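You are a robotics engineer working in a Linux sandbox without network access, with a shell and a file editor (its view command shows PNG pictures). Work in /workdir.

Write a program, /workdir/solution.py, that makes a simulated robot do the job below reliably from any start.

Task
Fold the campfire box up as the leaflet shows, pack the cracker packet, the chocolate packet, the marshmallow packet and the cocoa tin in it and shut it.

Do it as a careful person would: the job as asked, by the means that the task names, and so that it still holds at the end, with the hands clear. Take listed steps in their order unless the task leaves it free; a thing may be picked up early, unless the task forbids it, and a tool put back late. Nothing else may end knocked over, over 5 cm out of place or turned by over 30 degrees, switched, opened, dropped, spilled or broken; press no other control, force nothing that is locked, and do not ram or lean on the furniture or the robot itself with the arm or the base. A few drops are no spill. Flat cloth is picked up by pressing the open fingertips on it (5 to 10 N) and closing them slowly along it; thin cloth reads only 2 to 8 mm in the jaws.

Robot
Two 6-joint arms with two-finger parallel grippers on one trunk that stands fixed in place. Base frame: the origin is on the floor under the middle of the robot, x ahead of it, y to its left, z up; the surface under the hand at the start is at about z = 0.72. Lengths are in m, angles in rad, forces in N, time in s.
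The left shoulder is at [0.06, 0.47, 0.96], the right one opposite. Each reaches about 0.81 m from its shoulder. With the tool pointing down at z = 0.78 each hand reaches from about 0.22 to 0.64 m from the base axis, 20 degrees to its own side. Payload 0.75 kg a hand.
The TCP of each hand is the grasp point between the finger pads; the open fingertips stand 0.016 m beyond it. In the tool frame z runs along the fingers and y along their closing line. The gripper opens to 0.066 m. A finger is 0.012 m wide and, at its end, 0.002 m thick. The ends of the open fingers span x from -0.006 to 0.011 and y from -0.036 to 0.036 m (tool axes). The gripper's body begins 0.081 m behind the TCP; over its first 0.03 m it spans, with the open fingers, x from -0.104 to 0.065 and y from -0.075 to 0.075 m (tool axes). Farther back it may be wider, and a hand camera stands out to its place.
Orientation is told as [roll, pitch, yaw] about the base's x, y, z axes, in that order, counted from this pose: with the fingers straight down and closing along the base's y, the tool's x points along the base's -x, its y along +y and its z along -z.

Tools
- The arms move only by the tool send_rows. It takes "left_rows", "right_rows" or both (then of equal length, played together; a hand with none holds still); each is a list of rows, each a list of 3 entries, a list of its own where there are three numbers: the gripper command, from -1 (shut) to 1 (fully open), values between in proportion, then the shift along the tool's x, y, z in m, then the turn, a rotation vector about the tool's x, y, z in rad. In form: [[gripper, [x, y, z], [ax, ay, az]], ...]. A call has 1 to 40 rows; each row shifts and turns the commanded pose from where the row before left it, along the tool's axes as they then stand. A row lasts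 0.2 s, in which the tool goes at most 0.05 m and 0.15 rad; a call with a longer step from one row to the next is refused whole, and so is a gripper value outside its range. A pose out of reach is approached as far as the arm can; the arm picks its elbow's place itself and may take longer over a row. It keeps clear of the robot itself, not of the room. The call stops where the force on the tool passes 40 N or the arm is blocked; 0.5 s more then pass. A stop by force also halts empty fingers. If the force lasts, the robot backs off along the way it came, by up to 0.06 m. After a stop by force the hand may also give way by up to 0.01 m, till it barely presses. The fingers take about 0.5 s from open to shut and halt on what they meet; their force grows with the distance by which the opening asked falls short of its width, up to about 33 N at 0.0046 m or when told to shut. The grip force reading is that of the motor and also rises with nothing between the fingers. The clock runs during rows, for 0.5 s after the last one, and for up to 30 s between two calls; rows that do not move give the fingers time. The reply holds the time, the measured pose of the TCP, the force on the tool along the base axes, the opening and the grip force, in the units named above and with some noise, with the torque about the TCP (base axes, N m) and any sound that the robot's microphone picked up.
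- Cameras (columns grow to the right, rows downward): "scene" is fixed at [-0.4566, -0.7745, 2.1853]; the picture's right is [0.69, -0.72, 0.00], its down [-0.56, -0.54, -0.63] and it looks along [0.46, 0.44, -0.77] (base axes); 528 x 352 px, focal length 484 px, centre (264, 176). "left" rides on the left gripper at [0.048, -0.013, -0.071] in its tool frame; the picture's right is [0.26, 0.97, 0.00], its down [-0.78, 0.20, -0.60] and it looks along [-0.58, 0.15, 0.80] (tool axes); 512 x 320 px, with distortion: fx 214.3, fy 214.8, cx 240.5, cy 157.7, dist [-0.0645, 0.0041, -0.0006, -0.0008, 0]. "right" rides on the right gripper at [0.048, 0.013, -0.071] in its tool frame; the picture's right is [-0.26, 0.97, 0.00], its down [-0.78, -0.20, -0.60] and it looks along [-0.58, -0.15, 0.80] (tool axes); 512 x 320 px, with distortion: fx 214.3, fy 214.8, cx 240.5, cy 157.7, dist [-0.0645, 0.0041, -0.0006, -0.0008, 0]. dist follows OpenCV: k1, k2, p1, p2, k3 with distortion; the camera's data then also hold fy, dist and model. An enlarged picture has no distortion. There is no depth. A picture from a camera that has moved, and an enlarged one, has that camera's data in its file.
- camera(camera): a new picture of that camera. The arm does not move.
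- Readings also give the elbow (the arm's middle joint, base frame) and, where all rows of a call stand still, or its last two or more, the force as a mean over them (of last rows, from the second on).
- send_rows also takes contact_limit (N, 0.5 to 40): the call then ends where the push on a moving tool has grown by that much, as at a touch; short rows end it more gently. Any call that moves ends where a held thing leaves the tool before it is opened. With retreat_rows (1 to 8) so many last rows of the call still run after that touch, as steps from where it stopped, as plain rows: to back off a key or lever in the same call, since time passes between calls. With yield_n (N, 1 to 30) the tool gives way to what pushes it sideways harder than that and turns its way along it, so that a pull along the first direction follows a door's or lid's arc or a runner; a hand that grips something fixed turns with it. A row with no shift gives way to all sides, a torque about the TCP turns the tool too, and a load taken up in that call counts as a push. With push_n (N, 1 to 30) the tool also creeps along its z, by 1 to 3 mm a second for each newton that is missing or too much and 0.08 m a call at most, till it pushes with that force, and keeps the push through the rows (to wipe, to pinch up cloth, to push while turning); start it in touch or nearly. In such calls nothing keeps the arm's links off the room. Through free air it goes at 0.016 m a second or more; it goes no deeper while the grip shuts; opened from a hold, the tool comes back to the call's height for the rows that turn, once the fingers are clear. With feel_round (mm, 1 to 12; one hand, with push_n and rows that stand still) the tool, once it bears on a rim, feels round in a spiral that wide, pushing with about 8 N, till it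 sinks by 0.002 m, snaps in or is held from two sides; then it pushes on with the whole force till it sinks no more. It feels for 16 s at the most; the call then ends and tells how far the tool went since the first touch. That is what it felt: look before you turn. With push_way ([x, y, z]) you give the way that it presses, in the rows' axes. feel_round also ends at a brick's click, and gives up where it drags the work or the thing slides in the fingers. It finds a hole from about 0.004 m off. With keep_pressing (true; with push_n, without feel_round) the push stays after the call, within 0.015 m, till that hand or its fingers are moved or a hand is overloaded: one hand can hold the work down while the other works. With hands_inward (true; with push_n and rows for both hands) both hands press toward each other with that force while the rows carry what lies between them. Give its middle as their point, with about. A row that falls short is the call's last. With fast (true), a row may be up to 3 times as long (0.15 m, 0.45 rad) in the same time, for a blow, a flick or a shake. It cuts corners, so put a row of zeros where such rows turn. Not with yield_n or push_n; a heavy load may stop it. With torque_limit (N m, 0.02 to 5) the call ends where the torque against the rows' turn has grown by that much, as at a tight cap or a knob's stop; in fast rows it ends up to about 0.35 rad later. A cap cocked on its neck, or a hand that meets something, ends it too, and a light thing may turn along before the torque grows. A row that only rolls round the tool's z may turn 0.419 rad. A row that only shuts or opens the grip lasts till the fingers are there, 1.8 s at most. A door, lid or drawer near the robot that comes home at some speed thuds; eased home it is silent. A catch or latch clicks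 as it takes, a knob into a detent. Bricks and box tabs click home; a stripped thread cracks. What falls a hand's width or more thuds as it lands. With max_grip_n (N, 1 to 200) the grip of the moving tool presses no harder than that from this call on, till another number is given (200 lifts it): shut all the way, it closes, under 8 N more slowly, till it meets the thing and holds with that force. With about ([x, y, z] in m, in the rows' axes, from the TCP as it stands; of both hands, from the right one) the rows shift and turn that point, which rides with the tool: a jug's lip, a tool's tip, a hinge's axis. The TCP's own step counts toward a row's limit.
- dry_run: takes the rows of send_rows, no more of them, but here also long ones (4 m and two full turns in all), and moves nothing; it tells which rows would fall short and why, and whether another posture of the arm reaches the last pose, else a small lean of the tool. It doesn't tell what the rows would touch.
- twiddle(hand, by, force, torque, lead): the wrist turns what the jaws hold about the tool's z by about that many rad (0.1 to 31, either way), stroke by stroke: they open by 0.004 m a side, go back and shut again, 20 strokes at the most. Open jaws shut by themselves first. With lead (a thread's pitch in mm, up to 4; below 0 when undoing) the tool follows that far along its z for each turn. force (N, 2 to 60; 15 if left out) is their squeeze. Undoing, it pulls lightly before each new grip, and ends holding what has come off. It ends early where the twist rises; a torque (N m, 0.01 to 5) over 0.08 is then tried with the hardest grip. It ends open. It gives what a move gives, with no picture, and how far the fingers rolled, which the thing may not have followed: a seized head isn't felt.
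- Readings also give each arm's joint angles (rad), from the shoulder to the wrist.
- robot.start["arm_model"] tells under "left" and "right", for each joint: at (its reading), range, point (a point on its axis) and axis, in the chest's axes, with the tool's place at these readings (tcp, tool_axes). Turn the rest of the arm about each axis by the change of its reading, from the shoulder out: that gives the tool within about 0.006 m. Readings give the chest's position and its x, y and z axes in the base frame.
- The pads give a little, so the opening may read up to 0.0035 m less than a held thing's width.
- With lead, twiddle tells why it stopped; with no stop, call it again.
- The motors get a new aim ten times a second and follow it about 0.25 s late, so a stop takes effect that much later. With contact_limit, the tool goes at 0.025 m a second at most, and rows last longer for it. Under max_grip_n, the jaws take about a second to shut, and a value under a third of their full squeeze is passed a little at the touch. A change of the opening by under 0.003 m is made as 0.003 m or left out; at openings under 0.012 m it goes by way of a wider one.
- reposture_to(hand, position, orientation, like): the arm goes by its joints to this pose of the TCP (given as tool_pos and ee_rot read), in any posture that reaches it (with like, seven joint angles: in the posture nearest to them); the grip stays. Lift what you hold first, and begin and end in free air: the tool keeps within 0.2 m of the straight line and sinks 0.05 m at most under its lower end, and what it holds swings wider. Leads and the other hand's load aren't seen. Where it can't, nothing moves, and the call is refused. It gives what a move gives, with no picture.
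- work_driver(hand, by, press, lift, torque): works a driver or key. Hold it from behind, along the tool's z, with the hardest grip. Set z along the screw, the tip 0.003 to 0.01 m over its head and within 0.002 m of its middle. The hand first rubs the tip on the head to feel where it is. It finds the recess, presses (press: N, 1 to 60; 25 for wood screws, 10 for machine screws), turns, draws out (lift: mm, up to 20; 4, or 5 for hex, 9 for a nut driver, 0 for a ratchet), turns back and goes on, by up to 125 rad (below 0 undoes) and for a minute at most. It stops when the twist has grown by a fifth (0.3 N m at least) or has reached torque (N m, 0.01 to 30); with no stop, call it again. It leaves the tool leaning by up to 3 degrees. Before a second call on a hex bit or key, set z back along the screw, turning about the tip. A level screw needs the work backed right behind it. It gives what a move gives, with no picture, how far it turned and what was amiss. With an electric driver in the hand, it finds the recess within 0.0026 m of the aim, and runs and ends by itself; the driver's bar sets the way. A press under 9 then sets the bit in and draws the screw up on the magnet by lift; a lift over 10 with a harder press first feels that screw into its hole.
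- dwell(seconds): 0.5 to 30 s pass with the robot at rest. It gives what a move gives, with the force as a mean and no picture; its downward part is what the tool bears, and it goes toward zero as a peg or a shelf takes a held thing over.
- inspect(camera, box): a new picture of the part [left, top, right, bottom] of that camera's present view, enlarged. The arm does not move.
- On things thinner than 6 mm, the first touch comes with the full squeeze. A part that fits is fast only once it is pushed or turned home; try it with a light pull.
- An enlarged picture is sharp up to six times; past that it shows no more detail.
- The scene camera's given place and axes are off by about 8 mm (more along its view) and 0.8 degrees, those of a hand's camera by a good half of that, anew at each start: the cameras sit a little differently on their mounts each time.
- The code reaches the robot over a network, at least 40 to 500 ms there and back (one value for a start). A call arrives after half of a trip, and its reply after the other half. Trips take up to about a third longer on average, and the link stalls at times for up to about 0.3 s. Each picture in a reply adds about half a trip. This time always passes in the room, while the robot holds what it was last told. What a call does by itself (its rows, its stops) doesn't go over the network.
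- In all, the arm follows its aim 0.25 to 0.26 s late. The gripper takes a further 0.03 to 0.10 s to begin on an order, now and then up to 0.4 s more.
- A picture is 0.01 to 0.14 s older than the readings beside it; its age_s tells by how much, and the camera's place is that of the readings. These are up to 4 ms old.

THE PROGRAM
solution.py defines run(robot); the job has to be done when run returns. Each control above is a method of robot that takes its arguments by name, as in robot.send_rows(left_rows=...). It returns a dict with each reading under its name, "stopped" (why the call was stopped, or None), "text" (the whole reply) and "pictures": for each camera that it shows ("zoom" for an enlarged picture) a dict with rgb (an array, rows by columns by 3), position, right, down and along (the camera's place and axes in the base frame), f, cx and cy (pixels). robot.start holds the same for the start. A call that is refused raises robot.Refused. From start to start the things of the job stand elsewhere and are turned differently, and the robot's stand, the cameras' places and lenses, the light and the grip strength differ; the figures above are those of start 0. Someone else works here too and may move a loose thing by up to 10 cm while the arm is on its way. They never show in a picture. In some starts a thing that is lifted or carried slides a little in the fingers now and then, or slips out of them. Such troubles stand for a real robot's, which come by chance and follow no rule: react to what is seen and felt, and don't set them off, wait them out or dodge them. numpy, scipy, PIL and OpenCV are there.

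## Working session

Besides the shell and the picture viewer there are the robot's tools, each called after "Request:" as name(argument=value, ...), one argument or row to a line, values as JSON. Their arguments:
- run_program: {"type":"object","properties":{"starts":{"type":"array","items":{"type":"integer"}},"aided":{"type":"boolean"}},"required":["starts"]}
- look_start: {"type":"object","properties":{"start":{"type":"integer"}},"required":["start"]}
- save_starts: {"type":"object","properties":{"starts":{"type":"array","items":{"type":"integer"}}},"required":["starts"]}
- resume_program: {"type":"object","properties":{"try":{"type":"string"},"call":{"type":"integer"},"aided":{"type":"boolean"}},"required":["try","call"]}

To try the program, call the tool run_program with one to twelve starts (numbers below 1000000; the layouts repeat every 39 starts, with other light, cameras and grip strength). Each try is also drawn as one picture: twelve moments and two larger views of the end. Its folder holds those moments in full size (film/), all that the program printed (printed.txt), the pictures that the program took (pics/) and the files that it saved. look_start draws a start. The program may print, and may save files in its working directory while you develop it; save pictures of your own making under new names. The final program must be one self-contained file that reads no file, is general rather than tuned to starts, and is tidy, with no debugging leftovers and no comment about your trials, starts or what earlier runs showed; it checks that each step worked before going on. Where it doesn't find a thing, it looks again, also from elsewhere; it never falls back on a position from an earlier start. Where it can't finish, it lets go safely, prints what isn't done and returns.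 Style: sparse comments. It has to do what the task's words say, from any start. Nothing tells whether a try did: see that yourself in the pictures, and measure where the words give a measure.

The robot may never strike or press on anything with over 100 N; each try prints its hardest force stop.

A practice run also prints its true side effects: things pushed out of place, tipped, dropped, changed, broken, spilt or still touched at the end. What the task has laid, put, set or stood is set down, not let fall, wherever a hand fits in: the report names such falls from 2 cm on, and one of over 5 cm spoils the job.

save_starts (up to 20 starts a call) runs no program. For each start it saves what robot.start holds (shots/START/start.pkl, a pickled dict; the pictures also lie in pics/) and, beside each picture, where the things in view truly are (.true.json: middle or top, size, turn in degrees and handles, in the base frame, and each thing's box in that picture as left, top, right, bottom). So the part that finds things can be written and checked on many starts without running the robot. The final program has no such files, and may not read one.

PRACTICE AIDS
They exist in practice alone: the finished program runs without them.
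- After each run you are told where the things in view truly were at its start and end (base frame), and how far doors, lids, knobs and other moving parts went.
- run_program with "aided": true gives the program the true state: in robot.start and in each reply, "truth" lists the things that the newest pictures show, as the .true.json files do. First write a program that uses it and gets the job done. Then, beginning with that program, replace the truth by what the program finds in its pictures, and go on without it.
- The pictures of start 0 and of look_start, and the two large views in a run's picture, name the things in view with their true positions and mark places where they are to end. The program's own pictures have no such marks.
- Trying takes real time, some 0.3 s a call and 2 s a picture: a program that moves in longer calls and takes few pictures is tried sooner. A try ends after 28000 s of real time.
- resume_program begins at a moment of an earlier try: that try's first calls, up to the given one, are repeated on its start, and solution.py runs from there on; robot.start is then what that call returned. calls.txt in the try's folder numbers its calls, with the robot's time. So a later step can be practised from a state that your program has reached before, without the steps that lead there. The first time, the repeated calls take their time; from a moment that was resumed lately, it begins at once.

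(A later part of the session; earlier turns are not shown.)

```bash
cd /workdir && cat src/g_rig.py src/h_lever.py
```

```text
class Stopped(Failed):
    pass


class Slipped(Stopped):
    pass


class Rig:
    def __init__(self, robot):
        self.robot, self.world, self.reply = robot, World(), robot.start
        self.arms = {hand: Arm(hand, robot.start, self.world) for hand in HANDS}
        self.scene = View(robot.start['pictures']['scene'])
        self.unsure, self.out = set(self.arms.values()), set()

    def take(self, reply):
        self.reply = reply
        for arm in self.arms.values():
            arm.read(reply)

    def other(self, arm):
        return self.arms[HANDS[arm.name == 'left']]

    def vet(self, paths):
        for k in range(len(next(iter(paths.values()))) - 1, -1, -2):
            poses = [paths[hand][k][:3] if hand in paths else (*arm.pose(), arm.grip) for hand, arm in self.arms.items()]
            if gap(*poses) < 0.003:
                raise Failed('the hands would meet')
        for hand, path in paths.items():
            q = self.arms[hand].aim
            for p, R, _, _ in path:
                q = self.arms[hand].solve(p, R, q)
                if (q < LOW).any() or (q > HIGH).any():
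                    raise Failed(f'out of the {hand} arm\'s reach: {q.round(2)}')

    def go(self, moves, step=0.03, turn=0.09, **options):
        """Plays {arm: waypoints}; a waypoint is (tip, axes, grip, push), where None or nothing keeps the last."""
        paths = {arm.name: arm.path(points, step, turn) for arm, points in moves.items()}
        count = max(map(len, paths.values()))
        paths = {hand: path + path[-1:] * (count - len(path)) for hand, path in paths.items()}
        self.vet(paths)
        for first in range(0, count, 40):
            self.send(moves, {f'{hand}_rows': self.arms[hand].rows(path[first:first + 40]) for hand, path in paths.items()}, options)

    def send(self, arms, rows, options):
        try:
            self.take(self.robot.send_rows(**rows, **options))
            trouble = self.reply['stopped'] or ('out of reach' in self.reply['text'] and 'out of reach')
        except self.robot.Refused as refusal:
            trouble = str(refusal)
        if trouble:
            for arm in arms:
                arm.sync(arm.q.copy())
            self.unsure |= set(arms)
            raise (Slipped if 'held thing' in trouble else Stopped)(trouble)

    def grip(self, arm, opening, most=200):
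        arm.grip = jaws(opening)
        self.send([arm], {f'{arm.name}_rows': [[arm.grip, [0, 0, 0], [0, 0, 0]]]}, {'max_grip_n': most})

    def trace(self, arm, poses, **options):
        """Goes through the poses one by one, leading the arm by as much as its load holds it back."""
        lead = FREE
        for p, R, grip, *_ in poses:
            with suppress(Slipped):
                self.go({arm: [(p + lead, R, grip)]}, 0.008, **options)
            lead = np.clip(lead + 0.7 * (p - arm.pose()[0]), -0.012, 0.012)

    def reset(self, arm):
        """Makes the commanded pose known again; the hand has to be in free air."""
        p, R = arm.kin.fk(arm.q)
        q = arm.q
        self.take(self.robot.reposture_to(hand=arm.name, position=(p - TIP * R[:, 2]).tolist(),
                                          orientation=Rotation.from_matrix(R @ DOWN_AXES).as_euler('xyz').tolist(),
                                          like=np.insert(q * arm.sign, 2, 0).tolist()))
        arm.way = np.clip(arm.way + (arm.q - q) / 0.002, -1, 1)
        arm.sync(q)
        self.unsure.discard(arm)

    def above(self, arm, p, R, grip, clear):
        p = p + UP * max(0, TABLE + clear - hand_points(p, R, grip)[:, 2].min())
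        inward = unit((arm.kin.S - p) * [1, 1, 0])
        options = [p + inward * d for d in (0, 0.02, 0.04, 0.07, 0.1)]
        return max(options, key=lambda o: min(arm.room([(o, R, grip)]), 0.05))

    def travel(self, arm, p, R, grip=None, clear=0.11):
        """Up till the hand clears this height, over by the joints, and down."""
        grip = arm.grip if grip is None else grip
        self.out.add(arm)
        here, axes = arm.pose(arm.aim)
        points = [(self.above(arm, here, axes, arm.grip, clear), axes, None, FREE)]
        if arm in self.unsure:
            self.go({arm: points})
            self.reset(arm)
        for aside in (0, 0.08, 0.16, None):
            if aside is None:
                raise Failed('no way past the other hand')
            route, via = list(points), self.above(arm, p + (0, aside * arm.side, 0), R, grip, clear)
            a, b = arm.solve(*points[0][:2], arm.aim), arm.solve(via, R)
            for q in np.linspace(a, b, int(np.abs(b - a).max() / 0.07) + 2)[1:]:
                tip, axes = arm.pose(q)
                route.append((tip + UP * max(0, TABLE + clear - hand_points(tip, axes, grip)[:, 2].min()), axes, grip))
            route += [(self.above(arm, p, R, grip, clear), R), (p, R)]
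            other = self.other(arm)
            if min(gap(pose, (*other.pose(), other.grip)) for pose in arm.path(route, 0.04, 0.12)[2:]) > 0.008:
                break
        self.go({arm: route}, 0.04, 0.12)
        if np.linalg.norm(arm.pose()[0] - p) > 0.009:
            self.reset(arm)
            self.go({arm: [(p + UP * 0.01, R), (p, R)]}, 0.01)

    def parking(self, arm):
        """A pose off the work where the arm hides the least of the table from the scene camera."""
        spots = np.mgrid[0.27:0.58:0.05, -0.4:0.41:0.05, TABLE:TABLE + 0.1].reshape(3, -1).T
        rays, options = unit(spots - self.scene.eye), []
        for x, y, z in ((0.32, 0.47, 0.93), (0.3, 0.58, 0.93), (0.45, 0.55, 0.93), (0.52, 0.53, 0.93), (0.07, 0.2, 0.95)):
            p = np.array([x, y * arm.side, z])
            out = unit((p - arm.kin.S) * [1, 1, 0])
            R = frame(out * 0.3 - UP, -out)
            joints = np.vstack([arm.kin.chain(arm.solve(p, R))[2][1:4], p]) - self.scene.eye
            links = np.vstack([np.linspace(a, b, 8) for a, b in zip(joints, joints[1:])])
            hidden = np.linalg.norm(np.cross(links[:, None], rays), axis=2).min(0) < 0.06
            options.append((hidden @ (0.5 - np.abs(spots[:, 1])) + 0.5 * (x < 0.2) + x, p, R))
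        return min(options, key=lambda o: o[0])[1:]

    def park(self, arm, clear=0.11):
        self.travel(arm, *self.parking(arm), None, clear)
        self.out.discard(arm)

    def look(self, arm):
        view = View(self.robot.camera(camera=arm.name)['pictures'][arm.name], arm.name, arm.q)
        if arm.name in self.world.mount:
            view.mask_fingers(self.world.mount[arm.name], hand_shape(round(arm.opening))[0][4:] + (TIP_X, 0, 0))
        return view

    def overview(self, centre=None, radius=0.3):
        if centre is None:
            return View(self.robot.camera(camera='scene')['pictures']['scene'])
        camera = self.world.camera(self.scene)
        uv, r = self.scene.project(centre, camera), radius * self.scene.f / np.linalg.norm(centre - camera[0])
        size = np.array(self.scene.rgb.shape[1::-1])
        box = np.r_[np.clip(uv - r, 0, size - 20), np.clip(uv + r, 20, size)].astype(int).tolist()
        return View(self.robot.inspect(camera='scene', box=box)['pictures']['zoom'])
def tilted(toward, degrees, x):
    """Tool axes with the fingers pointing down and by so much toward a level direction."""
    c, s = cs(degrees)
    return frame(toward * s - UP * c, x)


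def roomiest(options, hindrance=lambda choice: 0):
    """Of (cost, arm, poses, choice) options, the choice that leaves its arm room at the least cost and hindrance."""
    rooms = [arm.room(poses) for _, arm, poses, _ in options]
    merits = [(min(room, 0.12) - cost, choice) for room, (cost, _, _, choice) in zip(rooms, options) if room > 0]
    best = -0.5, None
    for merit, choice in sorted(merits, key=lambda m: -m[0]):
        if merit > best[0]:
            best = max(best, (merit - hindrance(choice), choice), key=lambda m: m[0])
    if best[1] is None:
        raise Failed('no pose within reach')
    return best[1]


class Stance:
    """A hand's poses in a plane across a crease: u (mm) toward the flat panel's free edge, z up from the table.

    The heel is the finger on the crease's inner side, the toe the outer one; roll (degrees) lifts the toe."""

    def __init__(self, rig, arm, crease, along, lean, flip):
        self.rig, self.arm, self.lean, self.flip = rig, arm, lean, flip
        _, _, at, self.way = PANELS[crease]
        self.at = at * [1000, 1000, 0] + np.abs(self.way[[1, 0, 2]]) * along
        self.load = 0

    def frame(self):
        out = self.rig.world.way(*self.way)
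        return self.rig.world.point(*self.at), out, np.cross(out, UP)

    def pose(self, u, z, roll, opening, finger=-1, grip=None, push=(0, 0)):
        origin, out, axis = self.frame()
        turn = rv(axis * rad(roll))
        z += 1 + 5 * abs(cs(self.lean)[1]) * cs(roll)[0]
        tip = origin + (out * u + UP * z - finger * turn @ out * opening / 2) / 1000
        return (tip, turn @ tilted(axis, self.lean, axis * self.flip), jaws(opening if grip is None else grip),
                out * push[0] + UP * (push[1] - self.load))

    def finger(self, which=-1):
        """Where the heel (-1) or the toe (1) is now, as u, z and roll."""
        origin, out, _ = self.frame()
        p, R = self.arm.pose()
        across = R[:, 1] * np.sign(R[:, 1] @ out)
        tip = (p - origin) * 1000 + which * across * self.arm.opening / 2
        roll = np.degrees(np.arctan2(across[2], across @ out))
        return tip @ out, tip[2] - 1 - 5 * abs(R[2, 0]), roll

    def go(self, *points, press=None, step=0.006, **options):
        self.rig.go({self.arm: points}, step, 0.06, **options)
        if press:
            self.load = float(np.clip(self.load + 0.4 * (press - self.arm.force[2]), 0.6 * press, 1.35 * press))


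class Lever(Stance):
    """Folds a panel with one hand: the heel pins the parent panel while the toe takes the free edge up and over."""

    def plan(self, width, rest):
        self.width, self.rest = width, rest
        self.heel = max(width * cs(rest)[0] + 1.5 * cs(rest)[1] - 62.5, -width - 4)
        self.press = 23 if rest < 5 else 21 if rest > 60 else 18
        self.most = 34 if rest < 5 else min(38, np.degrees(np.arcsin(min(1, 0.64 * width / -self.heel))))

    def outline(self):
        return [self.pose(self.heel, z, roll, opening) for z, roll, opening in
                ((55, 0, 66), (3, -3, 66), (3, self.most / 2, 58), (3, self.most, 20), (3, self.most, 66))]

    def seat(self):
        flat = self.rest < 5
        self.roll = -3.5 if flat else 0
        self.go(self.pose(self.heel, 9, self.roll, 66))
        self.aim = 2 * self.heel - self.finger()[0]
        self.go(self.pose(self.aim, 3, self.roll, 66))
        self.load = self.press
        for _ in range(5):
            self.go(self.pose(self.aim, 3, self.roll, 66), press=self.press)
            short = -2.5 - self.finger()[2]
            if abs(self.arm.force[2] - self.press) < 5 and (short < 0.15 or not flat):
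                break
            self.roll += np.clip(short, 0, 0.8) * flat

    def move(self, roll, opening, inward=0):
        before, was = self.roll, self.arm.opening
        self.roll = roll
        self.go(*[self.pose(self.aim, 3, before + (roll - before) * t, was + (opening - was) * t, grip=33 * (self.arm.grip + 1),
                            push=(-inward, 0)) for t in (0.5, 1)], press=self.press)

    def prise(self):
        """The edge sticks on the toe's pad and is carried up by the roll, till it is steep enough to slide."""
        squeeze, angle = 12 if self.rest < 5 else 9, self.rest
        for _ in range(4):
            opening = self.arm.opening
            self.move(self.roll, opening - 4)
            self.rig.grip(self.arm, opening - 7.5, squeeze)
            if self.arm.opening > opening - 4.5:
                break
        for roll in (10, 19, 27, self.most):
            opening = self.arm.opening
            self.move(roll, opening - 1)
            slant = np.degrees(np.arcsin(cs(self.rest)[1] - self.heel * cs(roll)[1] / self.width))
            if slant > 33:
                return roll + slant
            self.rig.grip(self.arm, max(12, self.arm.opening - 7), squeeze)
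            if self.rest < 5 and self.arm.opening < opening - 7.5:
                break

    def push(self, start, top):
        """The edge slides along the pad, and the closing toe lays the panel over."""
        for angle in np.linspace(start, top, int((top - start) / 11) + 2)[1:]:
            h, roll = -self.finger()[0], np.clip(angle - 58, min(self.roll, 20), self.most)
            c, s = cs(angle - roll)
            edge, tip = self.width * c + 1.5 * s + h * cs(roll)[0], (h * cs(angle)[1] + 1.5 * cs(angle)[0] + 1.5) / s
            opening = np.clip(edge if c > 0.05 else min(edge, tip), max(12, self.arm.opening - 11), 66)
            self.move(roll, opening)
            self.rig.grip(self.arm, opening, 14)
            if opening < 12.5 or self.arm.opening > opening + 1 and angle > 120:
                break

    def flatten(self, press, seconds):
        """The toe alone bears down on the panel, so that the crease takes a set."""
        for roll in (30, 22, 16, 14):
            u, z, _ = self.finger(1)
            self.go(self.pose(u - 2, z - 3, roll, self.arm.opening, 1, 33 * (self.arm.grip + 1), (-2, 0)), press=press)
        self.rig.take(self.rig.robot.dwell(seconds=seconds))
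        self.roll = 14

    def work(self, top, press=0):
        self.seat()
        start = self.prise() if self.rest < 33 else self.rest
        if start:
            self.push(start, top)
            if press and self.finger(1)[0] < -0.35 * self.width:
                self.flatten(press, 20)
        self.let_go()

    def let_go(self):
        """A tip that is lifted at a slant can take the card with it, so the hand rolls back first."""
        heel, opening, self.load = self.finger()[0], self.arm.opening, 9
        self.go(*[self.pose(heel, 3, self.roll, d) for d in np.linspace(opening, 66, int((66 - opening) / 5) + 2)],
                *[self.pose(heel, 3, roll, 66) for roll in np.linspace(self.roll, min(self.roll, 14), 4)[1:]], step=0.01)
        heel, self.load, self.roll = self.finger()[0], 0, min(self.roll, 14)
        self.go(self.pose(heel, 3, self.roll, 66), self.pose(heel + 4, 25, self.roll, 66), step=0.01)
```

```bash
cd /workdir && cat src/j_job.py; cat dev/H.py; cat solution.py; cat dev/o dev/ov dev/off.py dev/sub.py dev/vis.py dev/mont.py
```

```text
STATION = np.array([0.405, -0.1])


class Job(Rig):
    def survey(self):
        for arm in self.arms.values():
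            self.park(arm)
        if not self.world.find_box(self.overview(np.array([0.4, 0, TABLE]), 0.45)):
            raise Failed('the blank is not in sight')
        self.world.see(self.overview(self.world.point(0, 75), 0.33))
        self.lidward = 1 if self.world.way(0, 1)[1] > 0 else -1
        self.lid_arm, self.front_arm = [self.arms[hand] for hand in HANDS[::self.lidward]]
        for arm in self.arms.values():
            self.calibrate(arm)
            self.park(arm)
        self.world.see(self.overview(self.world.point(0, 75), 0.33))

    def calibrate(self, arm):
        good = 0
        for yaw, lean, height in ((0, 15, 0.15), (70, 0, 0.11), (-60, 25, 0.11), (0, 0, 0.08), (35, 30, 0.09)):
            options = []
            for y in range(0, 200, 40):
                spot = self.world.point(0, 140 + y if arm is self.lid_arm else -y) + UP * height
                spot[0] = np.clip(spot[0], 0.33, 0.43)
                out = unit((spot - arm.kin.S) * [1, 1, 0])
                for more in (0, 12, -12):
                    pose = spot, tilted(out, lean + more, rz(rad(yaw)) @ -out), 1
                    options.append((y / 4000 + abs(more) / 500, arm, [pose], pose))
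            self.travel(arm, *roomiest(options), clear=0.07)
            view = self.look(arm)
            if arm.name not in self.world.mount:
                offset, turn, misfit = find_mount(view, *arm.kin.fk(arm.q), arm.opening / 1000)
                if misfit > 0.8:
                    continue
                self.world.mount[arm.name] = offset, turn
            good += self.world.see(view)
        if good < 3:
            raise Failed(f'the {arm.name} camera does not make out the blank')

    def stance(self, kind, crease, alongs, poses, arms=None, hindrance=lambda stance: 0):
        options = []
        for arm in arms or self.arms.values():
            for along in alongs:
                for lean in (0, 8, -8, 16, -16, 24, -24, 32, -32):
                    for flip in (1, -1):
                        stance = kind(self, arm, crease, along, lean, flip)
                        wrist = abs(arm.solve(*stance.pose(0, 0, 0, 0)[:2])[5])
                        cost = 0.002 * abs(lean) + 0.004 * wrist + 0.0002 * abs(along - alongs[0]) + 0.02 * (arm not in self.out)
                        options.append((cost, arm, poses(stance), stance))
        return roomiest(options, hindrance)

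    def alone(self, arm):
        for other in self.out - {arm}:
            self.park(other)

    def withdraw(self, arm, wider=0, by=0.05):
        p, R = arm.pose()
        self.go({arm: [(p, R, jaws(arm.opening + wider), FREE), (p + unit(UP - 2 * R[:, 2]) * by,)]}, 0.015)

    def obstacles(self, *but):
        solids = [solid for name, solid in zip(PANELS, self.world.solids('box')) if name not in but]
        points = edge_points(solids)
        return points[points[:, 2] > TABLE + 0.012]

    def relocate(self, crease=None, angles=()):
        """Finds the box anew from above, with both arms out of the way."""
        for arm in list(self.out):
            self.park(arm)
        for _ in range(2):
            if self.world.find_box(self.overview(np.array([0.4, 0, TABLE]), 0.45)):
                self.world.see(self.overview(self.world.point(0, 75), 0.33))
                return
        raise Failed('the box is not in sight')

    def sighted(self, arm, crease=None, angles=(None,), drift=0.003):
        """Looks for the box with the hand's camera; False if it is not where the hand was sent for."""
        world, view = self.world, self.look(arm)
        expected, kept = world['box'], (world.x, world.P)

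        def suppose(angle, spread):
            world.blur('box', np.multiply([1, 1, 4], spread))
            if angle is not None:
                world.expect(crease, angle, 6)

        for spread, least in ((drift, 0.88), (0.02, 0.85), (0.04, 0.8)):
            if world.choose(view, 'box', [lambda a=a: suppose(a, spread) for a in angles], least):
                return (np.abs(world['box'] - expected) < (0.015, 0.015, 0.08)).all()
        self.relocate()
        return False

    def lever(self, crease):
        width, alongs = FOLDS[kind_of(crease)][:2]
        card = self.obstacles(crease, *children(crease))

        def poses(lever):
            lever.plan(width, self.world.angle(crease))
            return lever.outline()

        return self.stance(Lever, crease, alongs, poses, None, lambda lever: crowding(lever.outline(), card))

    def fold(self, crease, enough, station=None):
        width, _, top, press = FOLDS[kind_of(crease)]
        world, angles, drift = self.world, [self.world.angle(crease)], 0.003
        for _ in range(12):
            if station is not None:
                self.shift(station, 2)
            lever = self.lever(crease)
            arm = lever.arm
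            self.alone(arm)
            self.travel(arm, *lever.pose(lever.heel, 30 if angles[-1] < 5 else 62, 0, 66)[:3], clear=0.07)
            if not self.sighted(arm, crease, angles, drift):
                continue
            angle = world.angle(crease)
            if angle > enough:
                return
            try:
                lever.plan(width, angle)
                lever.go(lever.pose(lever.heel, 30 if angle < 5 else 55, 0, 66), step=0.02)
                lever.work(top, press)
                drift = 0.008
            except Stopped:
                self.withdraw(arm, 66)
                drift = 0.025
            angles = range(max(0, int(angle) - 8), 110, 12)
            world.expect(crease, min(angle + 20, 90))
            for ear in children(crease) * (kind_of(crease) == 'side' and angle > 25):
                world.expect(ear, -6, 6)
        raise Failed(f'cannot fold {crease}')

    def shift(self, goal, slack=1):
        """Slides the box to the goal by one of its standing sides."""
        world, width = self.world, FOLDS['side'][0]
        grasp = lambda s, r, opening, grip=None: s.pose(*np.multiply(cs(s.angle), r), s.angle - 90, opening, 0, grip)
        for _ in range(6):
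            start = world['box']
            way = np.r_[goal[:2] - start[:2], wrap(goal[2] - start[2])]
            if (np.abs(way) < np.multiply((0.008, 0.015, 0.04), slack)).all():
                return
            options, slack = [], 1
            for side in (side for side in SIDES if world.angle(side) > 45):
                for part in (1, 0.6, 0.3):
                    def poses(s):
                        s.angle, s.part, s.side = world.angle(side), part, side
                        return [grasp(s, width + 25, 30)] + [carried(grasp(s, width - 16, 30), start, way * part * t) for t in (0, 0.5, 1)]
                    try:
                        options.append(self.stance(Stance, side, FOLDS['side'][1], poses))
                        break
                    except Failed:
                        pass
            if not options:
                return
            s = max(options, key=lambda s: s.part - abs(s.lean) / 200)
            self.alone(s.arm)
            self.travel(s.arm, *grasp(s, width + 25, 30)[:3], clear=0.06)
            if not self.sighted(s.arm, s.side, range(int(s.angle) - 12, 100, 12), 0.005):
                continue
            way += (start - world['box']) / s.part
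            start, s.angle = world['box'], min(world.angle(s.side) + 6, 91)
            held = grasp(s, width - 16, 30, 0)
            s.go(grasp(s, width + 20, 30), grasp(s, width - 16, 30), step=0.01)
            s.go(held, max_grip_n=20)
            lifted = (held[0] + UP * 0.003, *held[1:])
            s.go(*[carried(lifted, start, way * s.part * t) for t in np.linspace(0, 1, 6)], carried(held, start, way * s.part), step=0.012)
            self.withdraw(s.arm, 25, 0.045)
            world.guess('box', start + way * s.part, 0.004)
            self.sighted(s.arm, drift=0.012)

    def attitude(self, arm, paths, hindrance):
        """The best of the paths that paths(R) lists for tool axes R."""
        out, options = unit((paths(DOWN_AXES)[0][0][0] - arm.kin.S) * [1, 1, 0]), []
        for lean, swing in [(0, 0)] + [(lean, swing) for lean in (12, 23, 33, 40) for swing in (0, 35, -35, 70, -70)]:
            for spin in range(-135, 136, 45):
                for k, path in enumerate(paths(tilted(rz(rad(swing)) @ out, lean, rz(rad(spin)) @ -out))):
                    options.append((0.001 * lean + 0.0001 * abs(spin) + 0.01 * k, arm, path[::max(1, len(path) // 3)], path))
        return roomiest(options, hindrance)

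    def hold(self, arm, spots, work, press=16):
        """Pins the box to the table with shut fingertips, out of the way of the other hand's poses."""
        card = self.obstacles()
        (p, R, _), = self.attitude(arm, lambda R: [[(self.world.point(*spot) + UP * 0.004, R, -1)] for spot in spots],
                                   lambda path: crowding(path, card) + meeting(path[0], work))
        self.travel(arm, p + UP * 0.01, R, -1, 0.085)
        self.go({arm: [(p, R, -1, -UP * press)]}, 0.005)

    def lift_off(self, arm):
        self.go({arm: [(*arm.pose(), None, FREE), (arm.pose()[0] + UP * 0.02,)]}, 0.01)

    def clamp(self, arm, side, alongs, avoid):
        """Pinches a side upright and presses it on the table."""
        world, card = self.world, self.obstacles(side)
        poses = lambda s: [s.pose(8, 75, 0, 46, 0), s.pose(8, 22, 0, 46, 0), s.pose(0, 20, 0, 0, 0)]
        s = self.stance(Stance, side, alongs, poses, [arm],
                        lambda s: 2 * max(0, 0.09 - clearance(poses(s)[2], avoid)) + crowding(poses(s), card))
        self.travel(arm, *poses(s)[0][:3], 0.075)
        world.blur('box', [0.004, 0.004, 0.02])
        if not world.measure(self.look(arm), side, [world.angle(side)]):
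            raise Failed('lost sight of the box')
        s.go(s.pose(8, 60, 0, 46, 0), poses(s)[1], step=0.012)
        s.go(*[s.pose(8 * t, 20, 0, 46 * t, 0) for t in (0.7, 0.4, 0.1, 0)], s.pose(0, 20, 0, 0, 0, push=(0, -12)), max_grip_n=200)
        return s

    def unclamp(self, s):
        s.go(s.pose(0, 20, 0, 0, 0), *[s.pose(8 * t, 22, 0, 46 * t, 0) for t in (0.2, 0.5, 1)], s.pose(8, 70, 0, 46, 0), step=0.012)

    def tuck(self, ear):
        side, end = ear[1], -1 if ear[0] == 'front ear' else 1
        arm, other = (self.lid_arm, self.front_arm)[::end]
        at = lambda a, z=48: self.world.point(side * (91.5 - 36 * cs(a)[1] + 11 * cs(a)[0]),
                                              end * (83.3 + 36 * cs(a)[0] + 11 * cs(a)[1]), z)
        self.alone(other)
        s = self.clamp(other, ('side', side), [-end * y for y in (55, 40, 25)], np.linspace(at(165), at(165, 220), 8))
        held, card = (*other.pose(), -1), self.obstacles(ear, ('side', side))
        sweep = [at(a) for a in (*np.linspace(self.world.angle(ear) - 30, 170, 15), 170, 140)] + [at(130, 85)]
        path = self.attitude(arm, lambda R: [[(p + 0.016 * R[:, 2], R, -1) for p in sweep]],
                             lambda path: meeting(held, path[7::3]) + crowding(path[::3], card))
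        self.travel(arm, *path[0], 0.075)
        self.go({arm: path[1:-2]}, 0.008)
        self.go({arm: path[-2:]}, 0.01)
        self.world.expect(ear, 90, 8)
        self.park(arm)
        self.unclamp(s)

    def roll_in(self):
        """The toe lifts the front; then the heel rolls the inner wall over the ears while the toe backs the front wall."""
        world, arm = self.world, self.front_arm
        self.fold('top', 7)

        def lift(s):
            spots = [(u, 3.5) for u in (118, 106, 97)] + [on_front(a, 84) for a in (9, 20, 34, 48, 62, 76, 88)]
            return [s.pose(u, z, -44, 66, 1) for u, z in spots]

        def roll(s):
            path = [s.pose(*on_front(a, 88), -43, 20) for a in (32, 48, 62, 76)]
            for total, tilt, r in ((0, -40, 33), (22, -35, 33), (45, -30, 33), (62, -25, 32), (78, -20, 32), (93, -15, 31),
                                   (107, -10, 30), (120, -5, 30), (135, 0, 31), (150, 0, 34), (163, 0, 36), (173, 0, 37)):
                u, z = on_inner(91, total, r)
                path.append(s.pose(u, z, tilt, max(20 if total < 90 else 12.5, (np.interp(total, (90, 120), (14, 3)) - u) / cs(tilt)[0])))
            return path

        s = self.stance(Stance, 'front', [0], lambda s: (lift(s) + roll(s))[::3], [arm])
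        self.park(arm)
        self.hold(self.lid_arm, [(0, 30), (0, 45)], roll(s)[6::2] + lift(s)[-1:])
        self.travel(arm, *lift(s)[0][:3], 0.06)
        world.see(self.look(arm))
        self.trace(arm, lift(s), max_grip_n=200)
        s.go(*[s.pose(*on_front(a, 84), -44, 66, 1) for a in (70, 50, 35)], s.pose(150, 60, -44, 66, 1),
             s.pose(110, 55, -43, 26), step=0.015)
        self.trace(arm, roll(s))
        with suppress(Slipped):
            self.grip(arm, 0)
        return s


def on_front(angle, r):
    c, s = cs(angle)
    return r * c + 1.5 * s, 1.5 + r * s - 1.5 * c


def on_inner(front, total, r):
    """The point r from the inner wall's crease on its outer face, for the front wall's angle and the turn over its top."""
    c, s = cs(front + total)
    return (np.multiply(cs(front), 49.9) + np.multiply(cs(front + min(0.7 * total, 88)), 6.8)
            + (r * c + 1.5 * s, 1.5 + r * s - 1.5 * c))


def crowding(poses, points):
    least = min(clearance(pose, points) for pose in poses)
    return 30 * max(0, 0.009 - least) + (least < 0.001)


def meeting(pose, others):
    least = min(gap(pose, other) for other in others)
    return 5 * max(0, 0.03 - least) + 60 * max(0, 0.008 - least)


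def carried(pose, place, way):
    """The pose, moved along with a thing at this place that goes this way (x, y, yaw)."""
    centre, turn = np.r_[place[:2], 0], rz(way[2])
    return (centre + turn @ (pose[0] - centre) + np.r_[way[:2], 0], turn @ pose[1], *pose[2:])


def kind_of(crease):
    return crease[0] if isinstance(crease, tuple) else crease


def children(crease):
    return [name for name, panel in PANELS.items() if panel[1] == crease]


SIDES = ('side', -1), ('side', 1)
FOLDS = {'top': (54.4, (0,), 90, 0), 'side': (50.2, (0, 30, -30, 55, -55), 139, 21),
         'wing': (42, (235, 260, 210), 150, 11), 'flap': (42, (0, 30, -30), 108, 0)}
"""dev harness: loads src, logs every move and every view to out.txt"""
import sys,os,pickle,inspect,time,re
HIDE=None
sys.path.insert(0,'/workdir/dev')
import S
from S import *
from vis import overlay
J=None
def truth(): return {t['name'].replace('campfire ',''):t for t in J.reply.get('truth',[])}
def angles():
    return ' '.join(sorted(f"{''.join(w[0] for w in t['name'].split()[2:])}={t['now']:.0f}" for t in J.reply.get('truth',[]) if abs(t.get('now',0))>0.5 and not (HIDE and re.search(HIDE,t['name']))))
def boxtxt():
    b=truth().get('box')
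    if not b: return ''
    w=J.world['box']; e=rz(-w[2])[:2,:2]@(np.array(b['centre'][:2])-w[:2])*1000
    return 'b[%.0f %.0f %.0f%s]'%(*e,np.degrees(wrap(rad(b['yaw'])-w[2])),' t%.0f'%b['tilt'] if b['tilt'] else '')
def caller():
    fr=[f for f in inspect.stack(0)[2:] if f.function not in('go','_go','<listcomp>','<lambda>')]
    st=next((f.frame.f_locals[k] for f in fr for k in ('self','s') if isinstance(f.frame.f_locals.get(k),Stance)),None)
    return fr[0].function+(':'+fr[1].function if fr[0].function in('travel','see','measure') else ''),st
N=[0]
def notes(): return [l[:110] for l in J.reply['text'].split('\n') if not l.startswith(('left_','right_','left joints','right joints','chest','clock','stops so'))]
def short(c): return c if isinstance(c,str) else ('l' if c[1]<0 else 'r')+''.join(w[0] for w in c[0].split())
def install(job):
    global J
    J=job; sys.stdout=open('out.txt','w',buffering=1); os.makedirs('ov',exist_ok=True)
    go0,see0,match0=Rig.go,World.choose,World.match
    def _go(self,moves,*a,**k):
        err=None
        try: go0(self,moves,*a,**k)
        except Failed as e: err=e
        name,st=caller(); o='#%d %.0f %s'%(N[0],self.reply['clock'],name); B=rz(self.world['box'][2])
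        f=lambda v,d=0:' '.join('%.*f'%(d,x) for x in v)
        for arm in moves:
            if st and st.arm is arm:
                _,out,ax=st.frame(); T=(arm.torque-np.cross(TIP*arm.pose()[1][:,2],arm.force))@ax
                o+=' %s A[%s] B[%s] o%.1f S%.0f F[%.0f %.0f %.0f] T%.2f'%(arm.name[0],f(st.finger(),1),f(st.finger(1)[:2],1),arm.opening,self.reply[arm.name+'_finger_force'],arm.force@out,arm.force@ax,arm.force[2],T)
            else:
                p=arm.pose()[0]; o+=' %s[%s] e[%s] F[%s] o%.0f'%(arm.name[0],f((p-self.world.point(0,0))@B*1000),f((p-arm.pose(arm.aim)[0])@B*1000,1),f(arm.force@B),arm.opening)
        note=[l[:110] for l in self.reply['text'].split('\n') if not l.startswith(('left_','right_','left joints','right joints','chest','clock','stops so'))]
        print(o,angles(),boxtxt(),'ERR %s'%err if err else '',note or '')
        if err: raise err
    def _match(self,view,thing):
        r=match0(self,view,thing); k=r[2]*r[3]**2
        if k>=getattr(view,'bestk',-1): view.bestk=k; view.best=(r[2],r[3]); cv2.imwrite('ov/%03d_%s.png'%(view.no,thing.split()[0]),overlay(view)[...,::-1])
        return r
    def report(view,ok,extra=''):
        w=J.world; print('  VIEW %d %s %s n%d %.2f'%(view.no,view.hand or 'scene','ok' if ok else 'BAD',*getattr(view,'best',(0,0))),extra,'|',angles(),boxtxt())
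    def _see(self,view,thing='box',*a,**k):
        view.bestk=-1; ok=see0(self,view,thing,*a,**k); t=truth().get(thing)
        report(view,ok,' '.join('%s=%.0f'%(short(c),self.angle(c)) for c in CREASES if abs(self.angle(c))>1.5) if thing=='box' else thing+(' err[%.0f %.0f %.0f]'%(*(self[thing][:2]-t['centre'][:2])*1000,np.degrees(wrap(2*(self[thing][2]-rad(t['yaw'])))/2)) if t else '')); return ok
    grip0=Rig.grip
    def _grip(self,arm,*a,**k):
        err=None
        try: grip0(self,arm,*a,**k)
        except Failed as e: err=e
        name,st=caller()
        print('#%d grip'%N[0],('A[%.1f %.1f] B[%.1f %.1f] '%(*st.finger()[:2],*st.finger(1)[:2]) if st else '')+'o%.1f S%.0f Fz%.0f'%(arm.opening,self.reply[arm.name+'_finger_force'],arm.force[2]),angles(),boxtxt(),'ERR %s'%err if err else '',notes() or '')
        if err: raise err
    Rig.grip=_grip
    init0=View.__init__
    def _init(self,*a,**k): init0(self,*a,**k); self.no=N[0]
    Rig.go,World.choose,World.match,View.__init__=_go,_see,_match,_init
class Counted:
    def __init__(s,robot): s.r=robot; s.start=robot.start; s.Refused=robot.Refused
    def __getattr__(s,n):
        f=getattr(s.r,n)
        def g(**k): N[0]+=1; return f(**k)
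        return g
def checkpoint(name):
    d={k:v for k,v in J.__dict__.items() if k not in('robot','reply')}
    pickle.dump((N[0],d),open('ck_%s.pkl'%name,'wb')); print('CHECKPOINT',name,N[0])
def start(robot,ck=None):
    job=Job.__new__(Job)
    if ck:
        N[0],d=pickle.load(open('/workdir/runs/'+ck,'rb')); job.__dict__.update(d); job.robot=Counted(robot); job.reply=robot.start; job.__dict__.setdefault('out',set())
    else: job.__init__(Counted(robot))
    install(job); return job
def guard(f):
    import traceback
    try: f()
    except Exception: traceback.print_exc(file=sys.stdout)
import sys,os; sys.path.insert(0,'/workdir/dev')
import H
from H import *
def run(robot):
    j=start(robot,'069_start2/ck_front.pkl'); guard(lambda:job(j))
def job(j):
    H.HIDE='ear|side|inner|top|front'; w=j.world; w.expect('top',90,1); w.expect('inner',89,1)
    j.fold('flap',48); checkpoint('flap')
    j.fold(('wing',-1),89); checkpoint('w1')
    j.fold(('wing',1),89); checkpoint('w2')
#!/bin/bash
# dev/o [run suffix] : prints out.txt of the newest run (or newest matching)
cd /workdir/runs; d=$(ls -d *$1 | sort -n | tail -1); cat $d/out.txt | cut -c1-200
#!/bin/bash
# views, checkpoints, errors and the line before each let_go
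/workdir/dev/o $1 | awk '/ let_go / && prev !~ / let_go /{print prev} /VIEW|CHECK|ERR|Error|Failed|File|NOTE/{print} {prev=$0}'
import sys,pickle; sys.path.insert(0,'/workdir/dev')
from S import *
import S
def load(ck):
    job=Job.__new__(Job); n,d=pickle.load(open('/workdir/runs/'+ck,'rb')); job.__dict__.update(d); return job
def sub(f,a,b):
    f='/workdir/'+f; s=open(f).read(); assert s.count(a)==1,(f,a,s.count(a)); open(f,'w').write(s.replace(a,b))
def between(f,a,b,new):
    f='/workdir/'+f; s=open(f).read(); i=s.index(a); k=s.index(b,i+1) if b else len(s); open(f,'w').write(s[:i]+new+s[k:])
import cv2,numpy as np
def overlay(v,k=1):
    im=cv2.resize(v.rgb.astype('u1'),None,fx=k,fy=k,interpolation=cv2.INTER_CUBIC) if k!=1 else v.rgb.astype('u1').copy()
    if hasattr(v,'trace'):
        uv,n,idx,off,sg,sight=v.trace
        for u,o,s in zip(uv,off,sight):
            cv2.circle(im,tuple((u*k+(k-1)/2).round().astype(int).tolist()),1,(0,255,0) if abs(o)<2.5 else (255,0,0) if s else (255,255,0),-1)
    return im
def sheet(ims,cols=3,f='/tmp/m.png',labels=None):
    h=max(i.shape[0] for i in ims); w=max(i.shape[1] for i in ims); W=np.zeros((h*-(-len(ims)//cols),w*cols,3),'u1')
    for k,i in enumerate(ims):
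        y,x=h*(k//cols),w*(k%cols); W[y:y+i.shape[0],x:x+i.shape[1]]=i
        if labels: cv2.putText(W,str(labels[k]),(x+4,y+14),0,0.45,(255,255,0))
    cv2.imwrite(f,W[...,::-1])
#!/usr/bin/env python3
import sys,glob,os
from PIL import Image, ImageDraw
a=sys.argv[1:]
runs=sorted(glob.glob('/workdir/runs/*'),key=lambda p:int(os.path.basename(p).split('_')[0]))
d='/workdir/runs/%03d_start%s'%(int(a[0].split('_')[0]),a[0].split('_')[1]) if '_' in a[0] else runs[-1] if a[0]=='-' else [r for r in runs if int(os.path.basename(r).split('_')[0])==int(a[0])][0]
pat=a[1] if len(a)>1 else 'pics/*.png'
cols=int(a[2]) if len(a)>2 else 3
fs=[]
for p in pat.split(','): fs+=sorted(glob.glob(d+'/'+p))
fs=[f for f in fs if not os.path.basename(f).startswith('000_')]
if len(a)>3: fs=eval('fs['+a[3]+']')
sc=float(a[4]) if len(a)>4 else 1
ims=[Image.open(f).convert('RGB') for f in fs]
ims=[m.resize((int(m.width*sc),int(m.height*sc))) for m in ims]
w=max(m.width for m in ims);h=max(m.height for m in ims)
W=Image.new('RGB',(w*cols,h*((len(ims)+cols-1)//cols)))
for i,m in enumerate(ims):
    ImageDraw.Draw(m).text((3,3),os.path.basename(fs[i]),fill=(255,255,0))
    W.paste(m,(w*(i%cols),h*(i//cols)))
W.save('/tmp/m.png'); print(d,len(fs),W.size)
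```

```bash
cd /workdir
ls runs/070_start2 runs/070_start2/film; ls start0/pics; dev/o | tail -30
```

```text
runs/070_start2:
calls.txt
ck_flap.pkl
ck_w1.pkl
ck_w2.pkl
film
film.png
out.txt
ov
pics
printed.txt
solution.py

runs/070_start2/film:
00_936s.png
01_988s.png
02_1045s.png
03_1100s.png
04_1159s.png
05_1225s.png
06_1225s.png
07_1290s.png
08_1359s.png
09_1432s.png
10_1520s.png
11_1528s.png
000_left.json
000_left.png
000_right.json
000_right.png
000_scene.json
000_scene.png
#706 1470 travel:fold l[82 235 61] e[0.6 0.1 -1.6] F[2 -2 3] o66 lf=51 llw=101 rlw=78 b[6 -3 -0]  
  VIEW 707 left ok n69 0.99 front=90 top=90 inner=89 flap=50 ls=90 lfe=90 lbe=90 lw=99 rs=89 rfe=90 rbe=90 rw=80 | lf=51 llw=101 rlw=78 b[4 -1 0]
#708 1473 fold l[73 236 52] e[-0.6 1.0 -3.6] F[-3 2 1] o66 lf=51 llw=101 rlw=78 b[4 -1 0]  
#709 1475 seat l A[-45.7 7.2 0.2] B[20.3 7.5] o66.0 S0 F[1 0 3] T-0.21 lf=51 llw=101 rlw=78 b[4 -1 0]  
#710 1476 seat l A[-45.8 2.9 0.2] B[20.2 3.2] o66.0 S0 F[-1 -1 8] T-0.42 lf=51 llw=101 rlw=78 b[4 -1 0]  
#711 1478 seat l A[-45.6 2.6 0.2] B[20.4 2.9] o66.0 S0 F[-2 -2 28] T-0.87 lf=51 llw=101 rlw=78 b[4 -1 0]  
#712 1479 seat l A[-45.6 2.6 0.2] B[20.2 2.9] o65.8 S0 F[-4 -2 24] T-0.67 lf=51 llw=101 rlw=78 b[4 -1 0]  
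#713 1481 move l A[-45.6 3.4 32.5] B[8.8 38.0] o64.5 S0 F[-4 -1 29] T-1.12 lf=51 llw=101 rlw=82 b[4 -1 0]  
#714 grip A[-45.5 3.4] B[8.8 38.2] o64.5 S0 Fz28 lf=51 llw=101 rlw=82 b[4 -1 0]  
#715 1483 move l A[-45.6 3.6 36.4] B[6.2 41.7] o64.3 S0 F[0 -1 22] T-0.85 lf=51 llw=101 rlw=83 b[4 -1 0]  
#716 grip A[-44.7 3.7] B[-0.3 36.1] o55.0 S0 Fz17 lf=51 llw=101 rlw=98 b[4 -1 0]  
#717 1485 move l A[-44.8 3.5 36.5] B[-0.8 36.2] o54.8 S0 F[-2 0 22] T-0.74 lf=51 llw=101 rlw=98 b[4 -1 0]  
#718 grip A[-44.4 3.7] B[-6.3 31.6] o47.3 S0 Fz16 lf=51 llw=101 rlw=108 b[4 -1 0]  
#719 1487 move l A[-44.4 3.6 36.5] B[-6.2 31.8] o47.4 S0 F[2 0 18] T-0.62 lf=51 llw=101 rlw=108 b[4 -1 0]  
#720 grip A[-43.9 3.6] B[-11.3 27.4] o40.4 S0 Fz17 lf=51 llw=101 rlw=118 b[4 -1 0]  
#721 1490 move l A[-43.8 3.5 36.5] B[-11.7 27.3] o40.0 S0 F[-1 0 22] T-0.60 lf=51 llw=101 rlw=118 b[4 -1 0]  
#722 grip A[-43.8 3.9] B[-15.8 24.3] o34.7 S0 Fz18 lf=51 llw=101 rlw=126 b[4 -1 0]  
#723 1492 move l A[-43.8 3.8 36.2] B[-15.7 24.4] o34.8 S0 F[3 0 19] T-0.51 lf=51 llw=101 rlw=126 b[4 -1 0]  
#724 grip A[-42.7 3.6] B[-21.5 19.1] o26.2 S0 Fz18 lf=51 llw=101 rlw=142 b[4 -1 0]  
#725 1494 move l A[-42.7 3.5 36.5] B[-21.8 19.0] o26.0 S0 F[2 1 20] T-0.42 lf=51 llw=101 rlw=142 b[4 -1 0]  
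#726 grip A[-42.3 3.7] B[-27.8 14.4] o18.0 S0 Fz18 lf=51 llw=101 rlw=157 b[4 -1 0]  
#727 1496 flatten l A[-42.3 3.8 30.7] B[-27.4 12.6] o17.3 S0 F[1 -1 21] T-0.01 lf=51 llw=101 rlw=160 b[4 -1 0]  
#728 1497 flatten l A[-43.3 3.6 22.6] B[-26.6 10.6] o18.1 S0 F[0 -2 13] T0.10 lf=51 llw=101 rlw=163 b[4 -1 0]  
#729 1498 flatten l A[-43.7 3.2 16.5] B[-26.4 8.3] o18.0 S0 F[1 -1 14] T0.13 lf=51 llw=101 rlw=167 b[4 -1 0]  
#730 1499 flatten l A[-43.7 3.3 14.3] B[-26.3 7.7] o18.0 S0 F[-1 -3 15] T0.13 lf=51 llw=101 rlw=169 b[4 -1 0]  
#732 1523 let_go l A[-45.8 3.0 13.7] B[18.0 18.6] o65.7 S0 F[-10 -5 19] T-0.42 lf=51 llw=101 rlw=101 b[2 -1 0]  
#733 1525 let_go l A[-42.0 22.3 13.8] B[21.6 37.9] o65.5 S0 F[-0 -1 -7] T0.17 lf=51 llw=101 rlw=101 b[3 -2 0]  
#734 1528 travel:fold l[75 235 61] e[0.6 0.4 -2.1] F[3 -1 3] o66 lf=51 llw=101 rlw=101 b[3 -2 0]  
  VIEW 735 left ok n67 0.97 front=90 top=90 inner=89 flap=50 ls=90 lfe=90 lbe=90 lw=99 rs=89 rfe=90 rbe=89 rw=108 | lf=51 llw=101 rlw=101 b[4 0 -0]
CHECKPOINT w2 735
```

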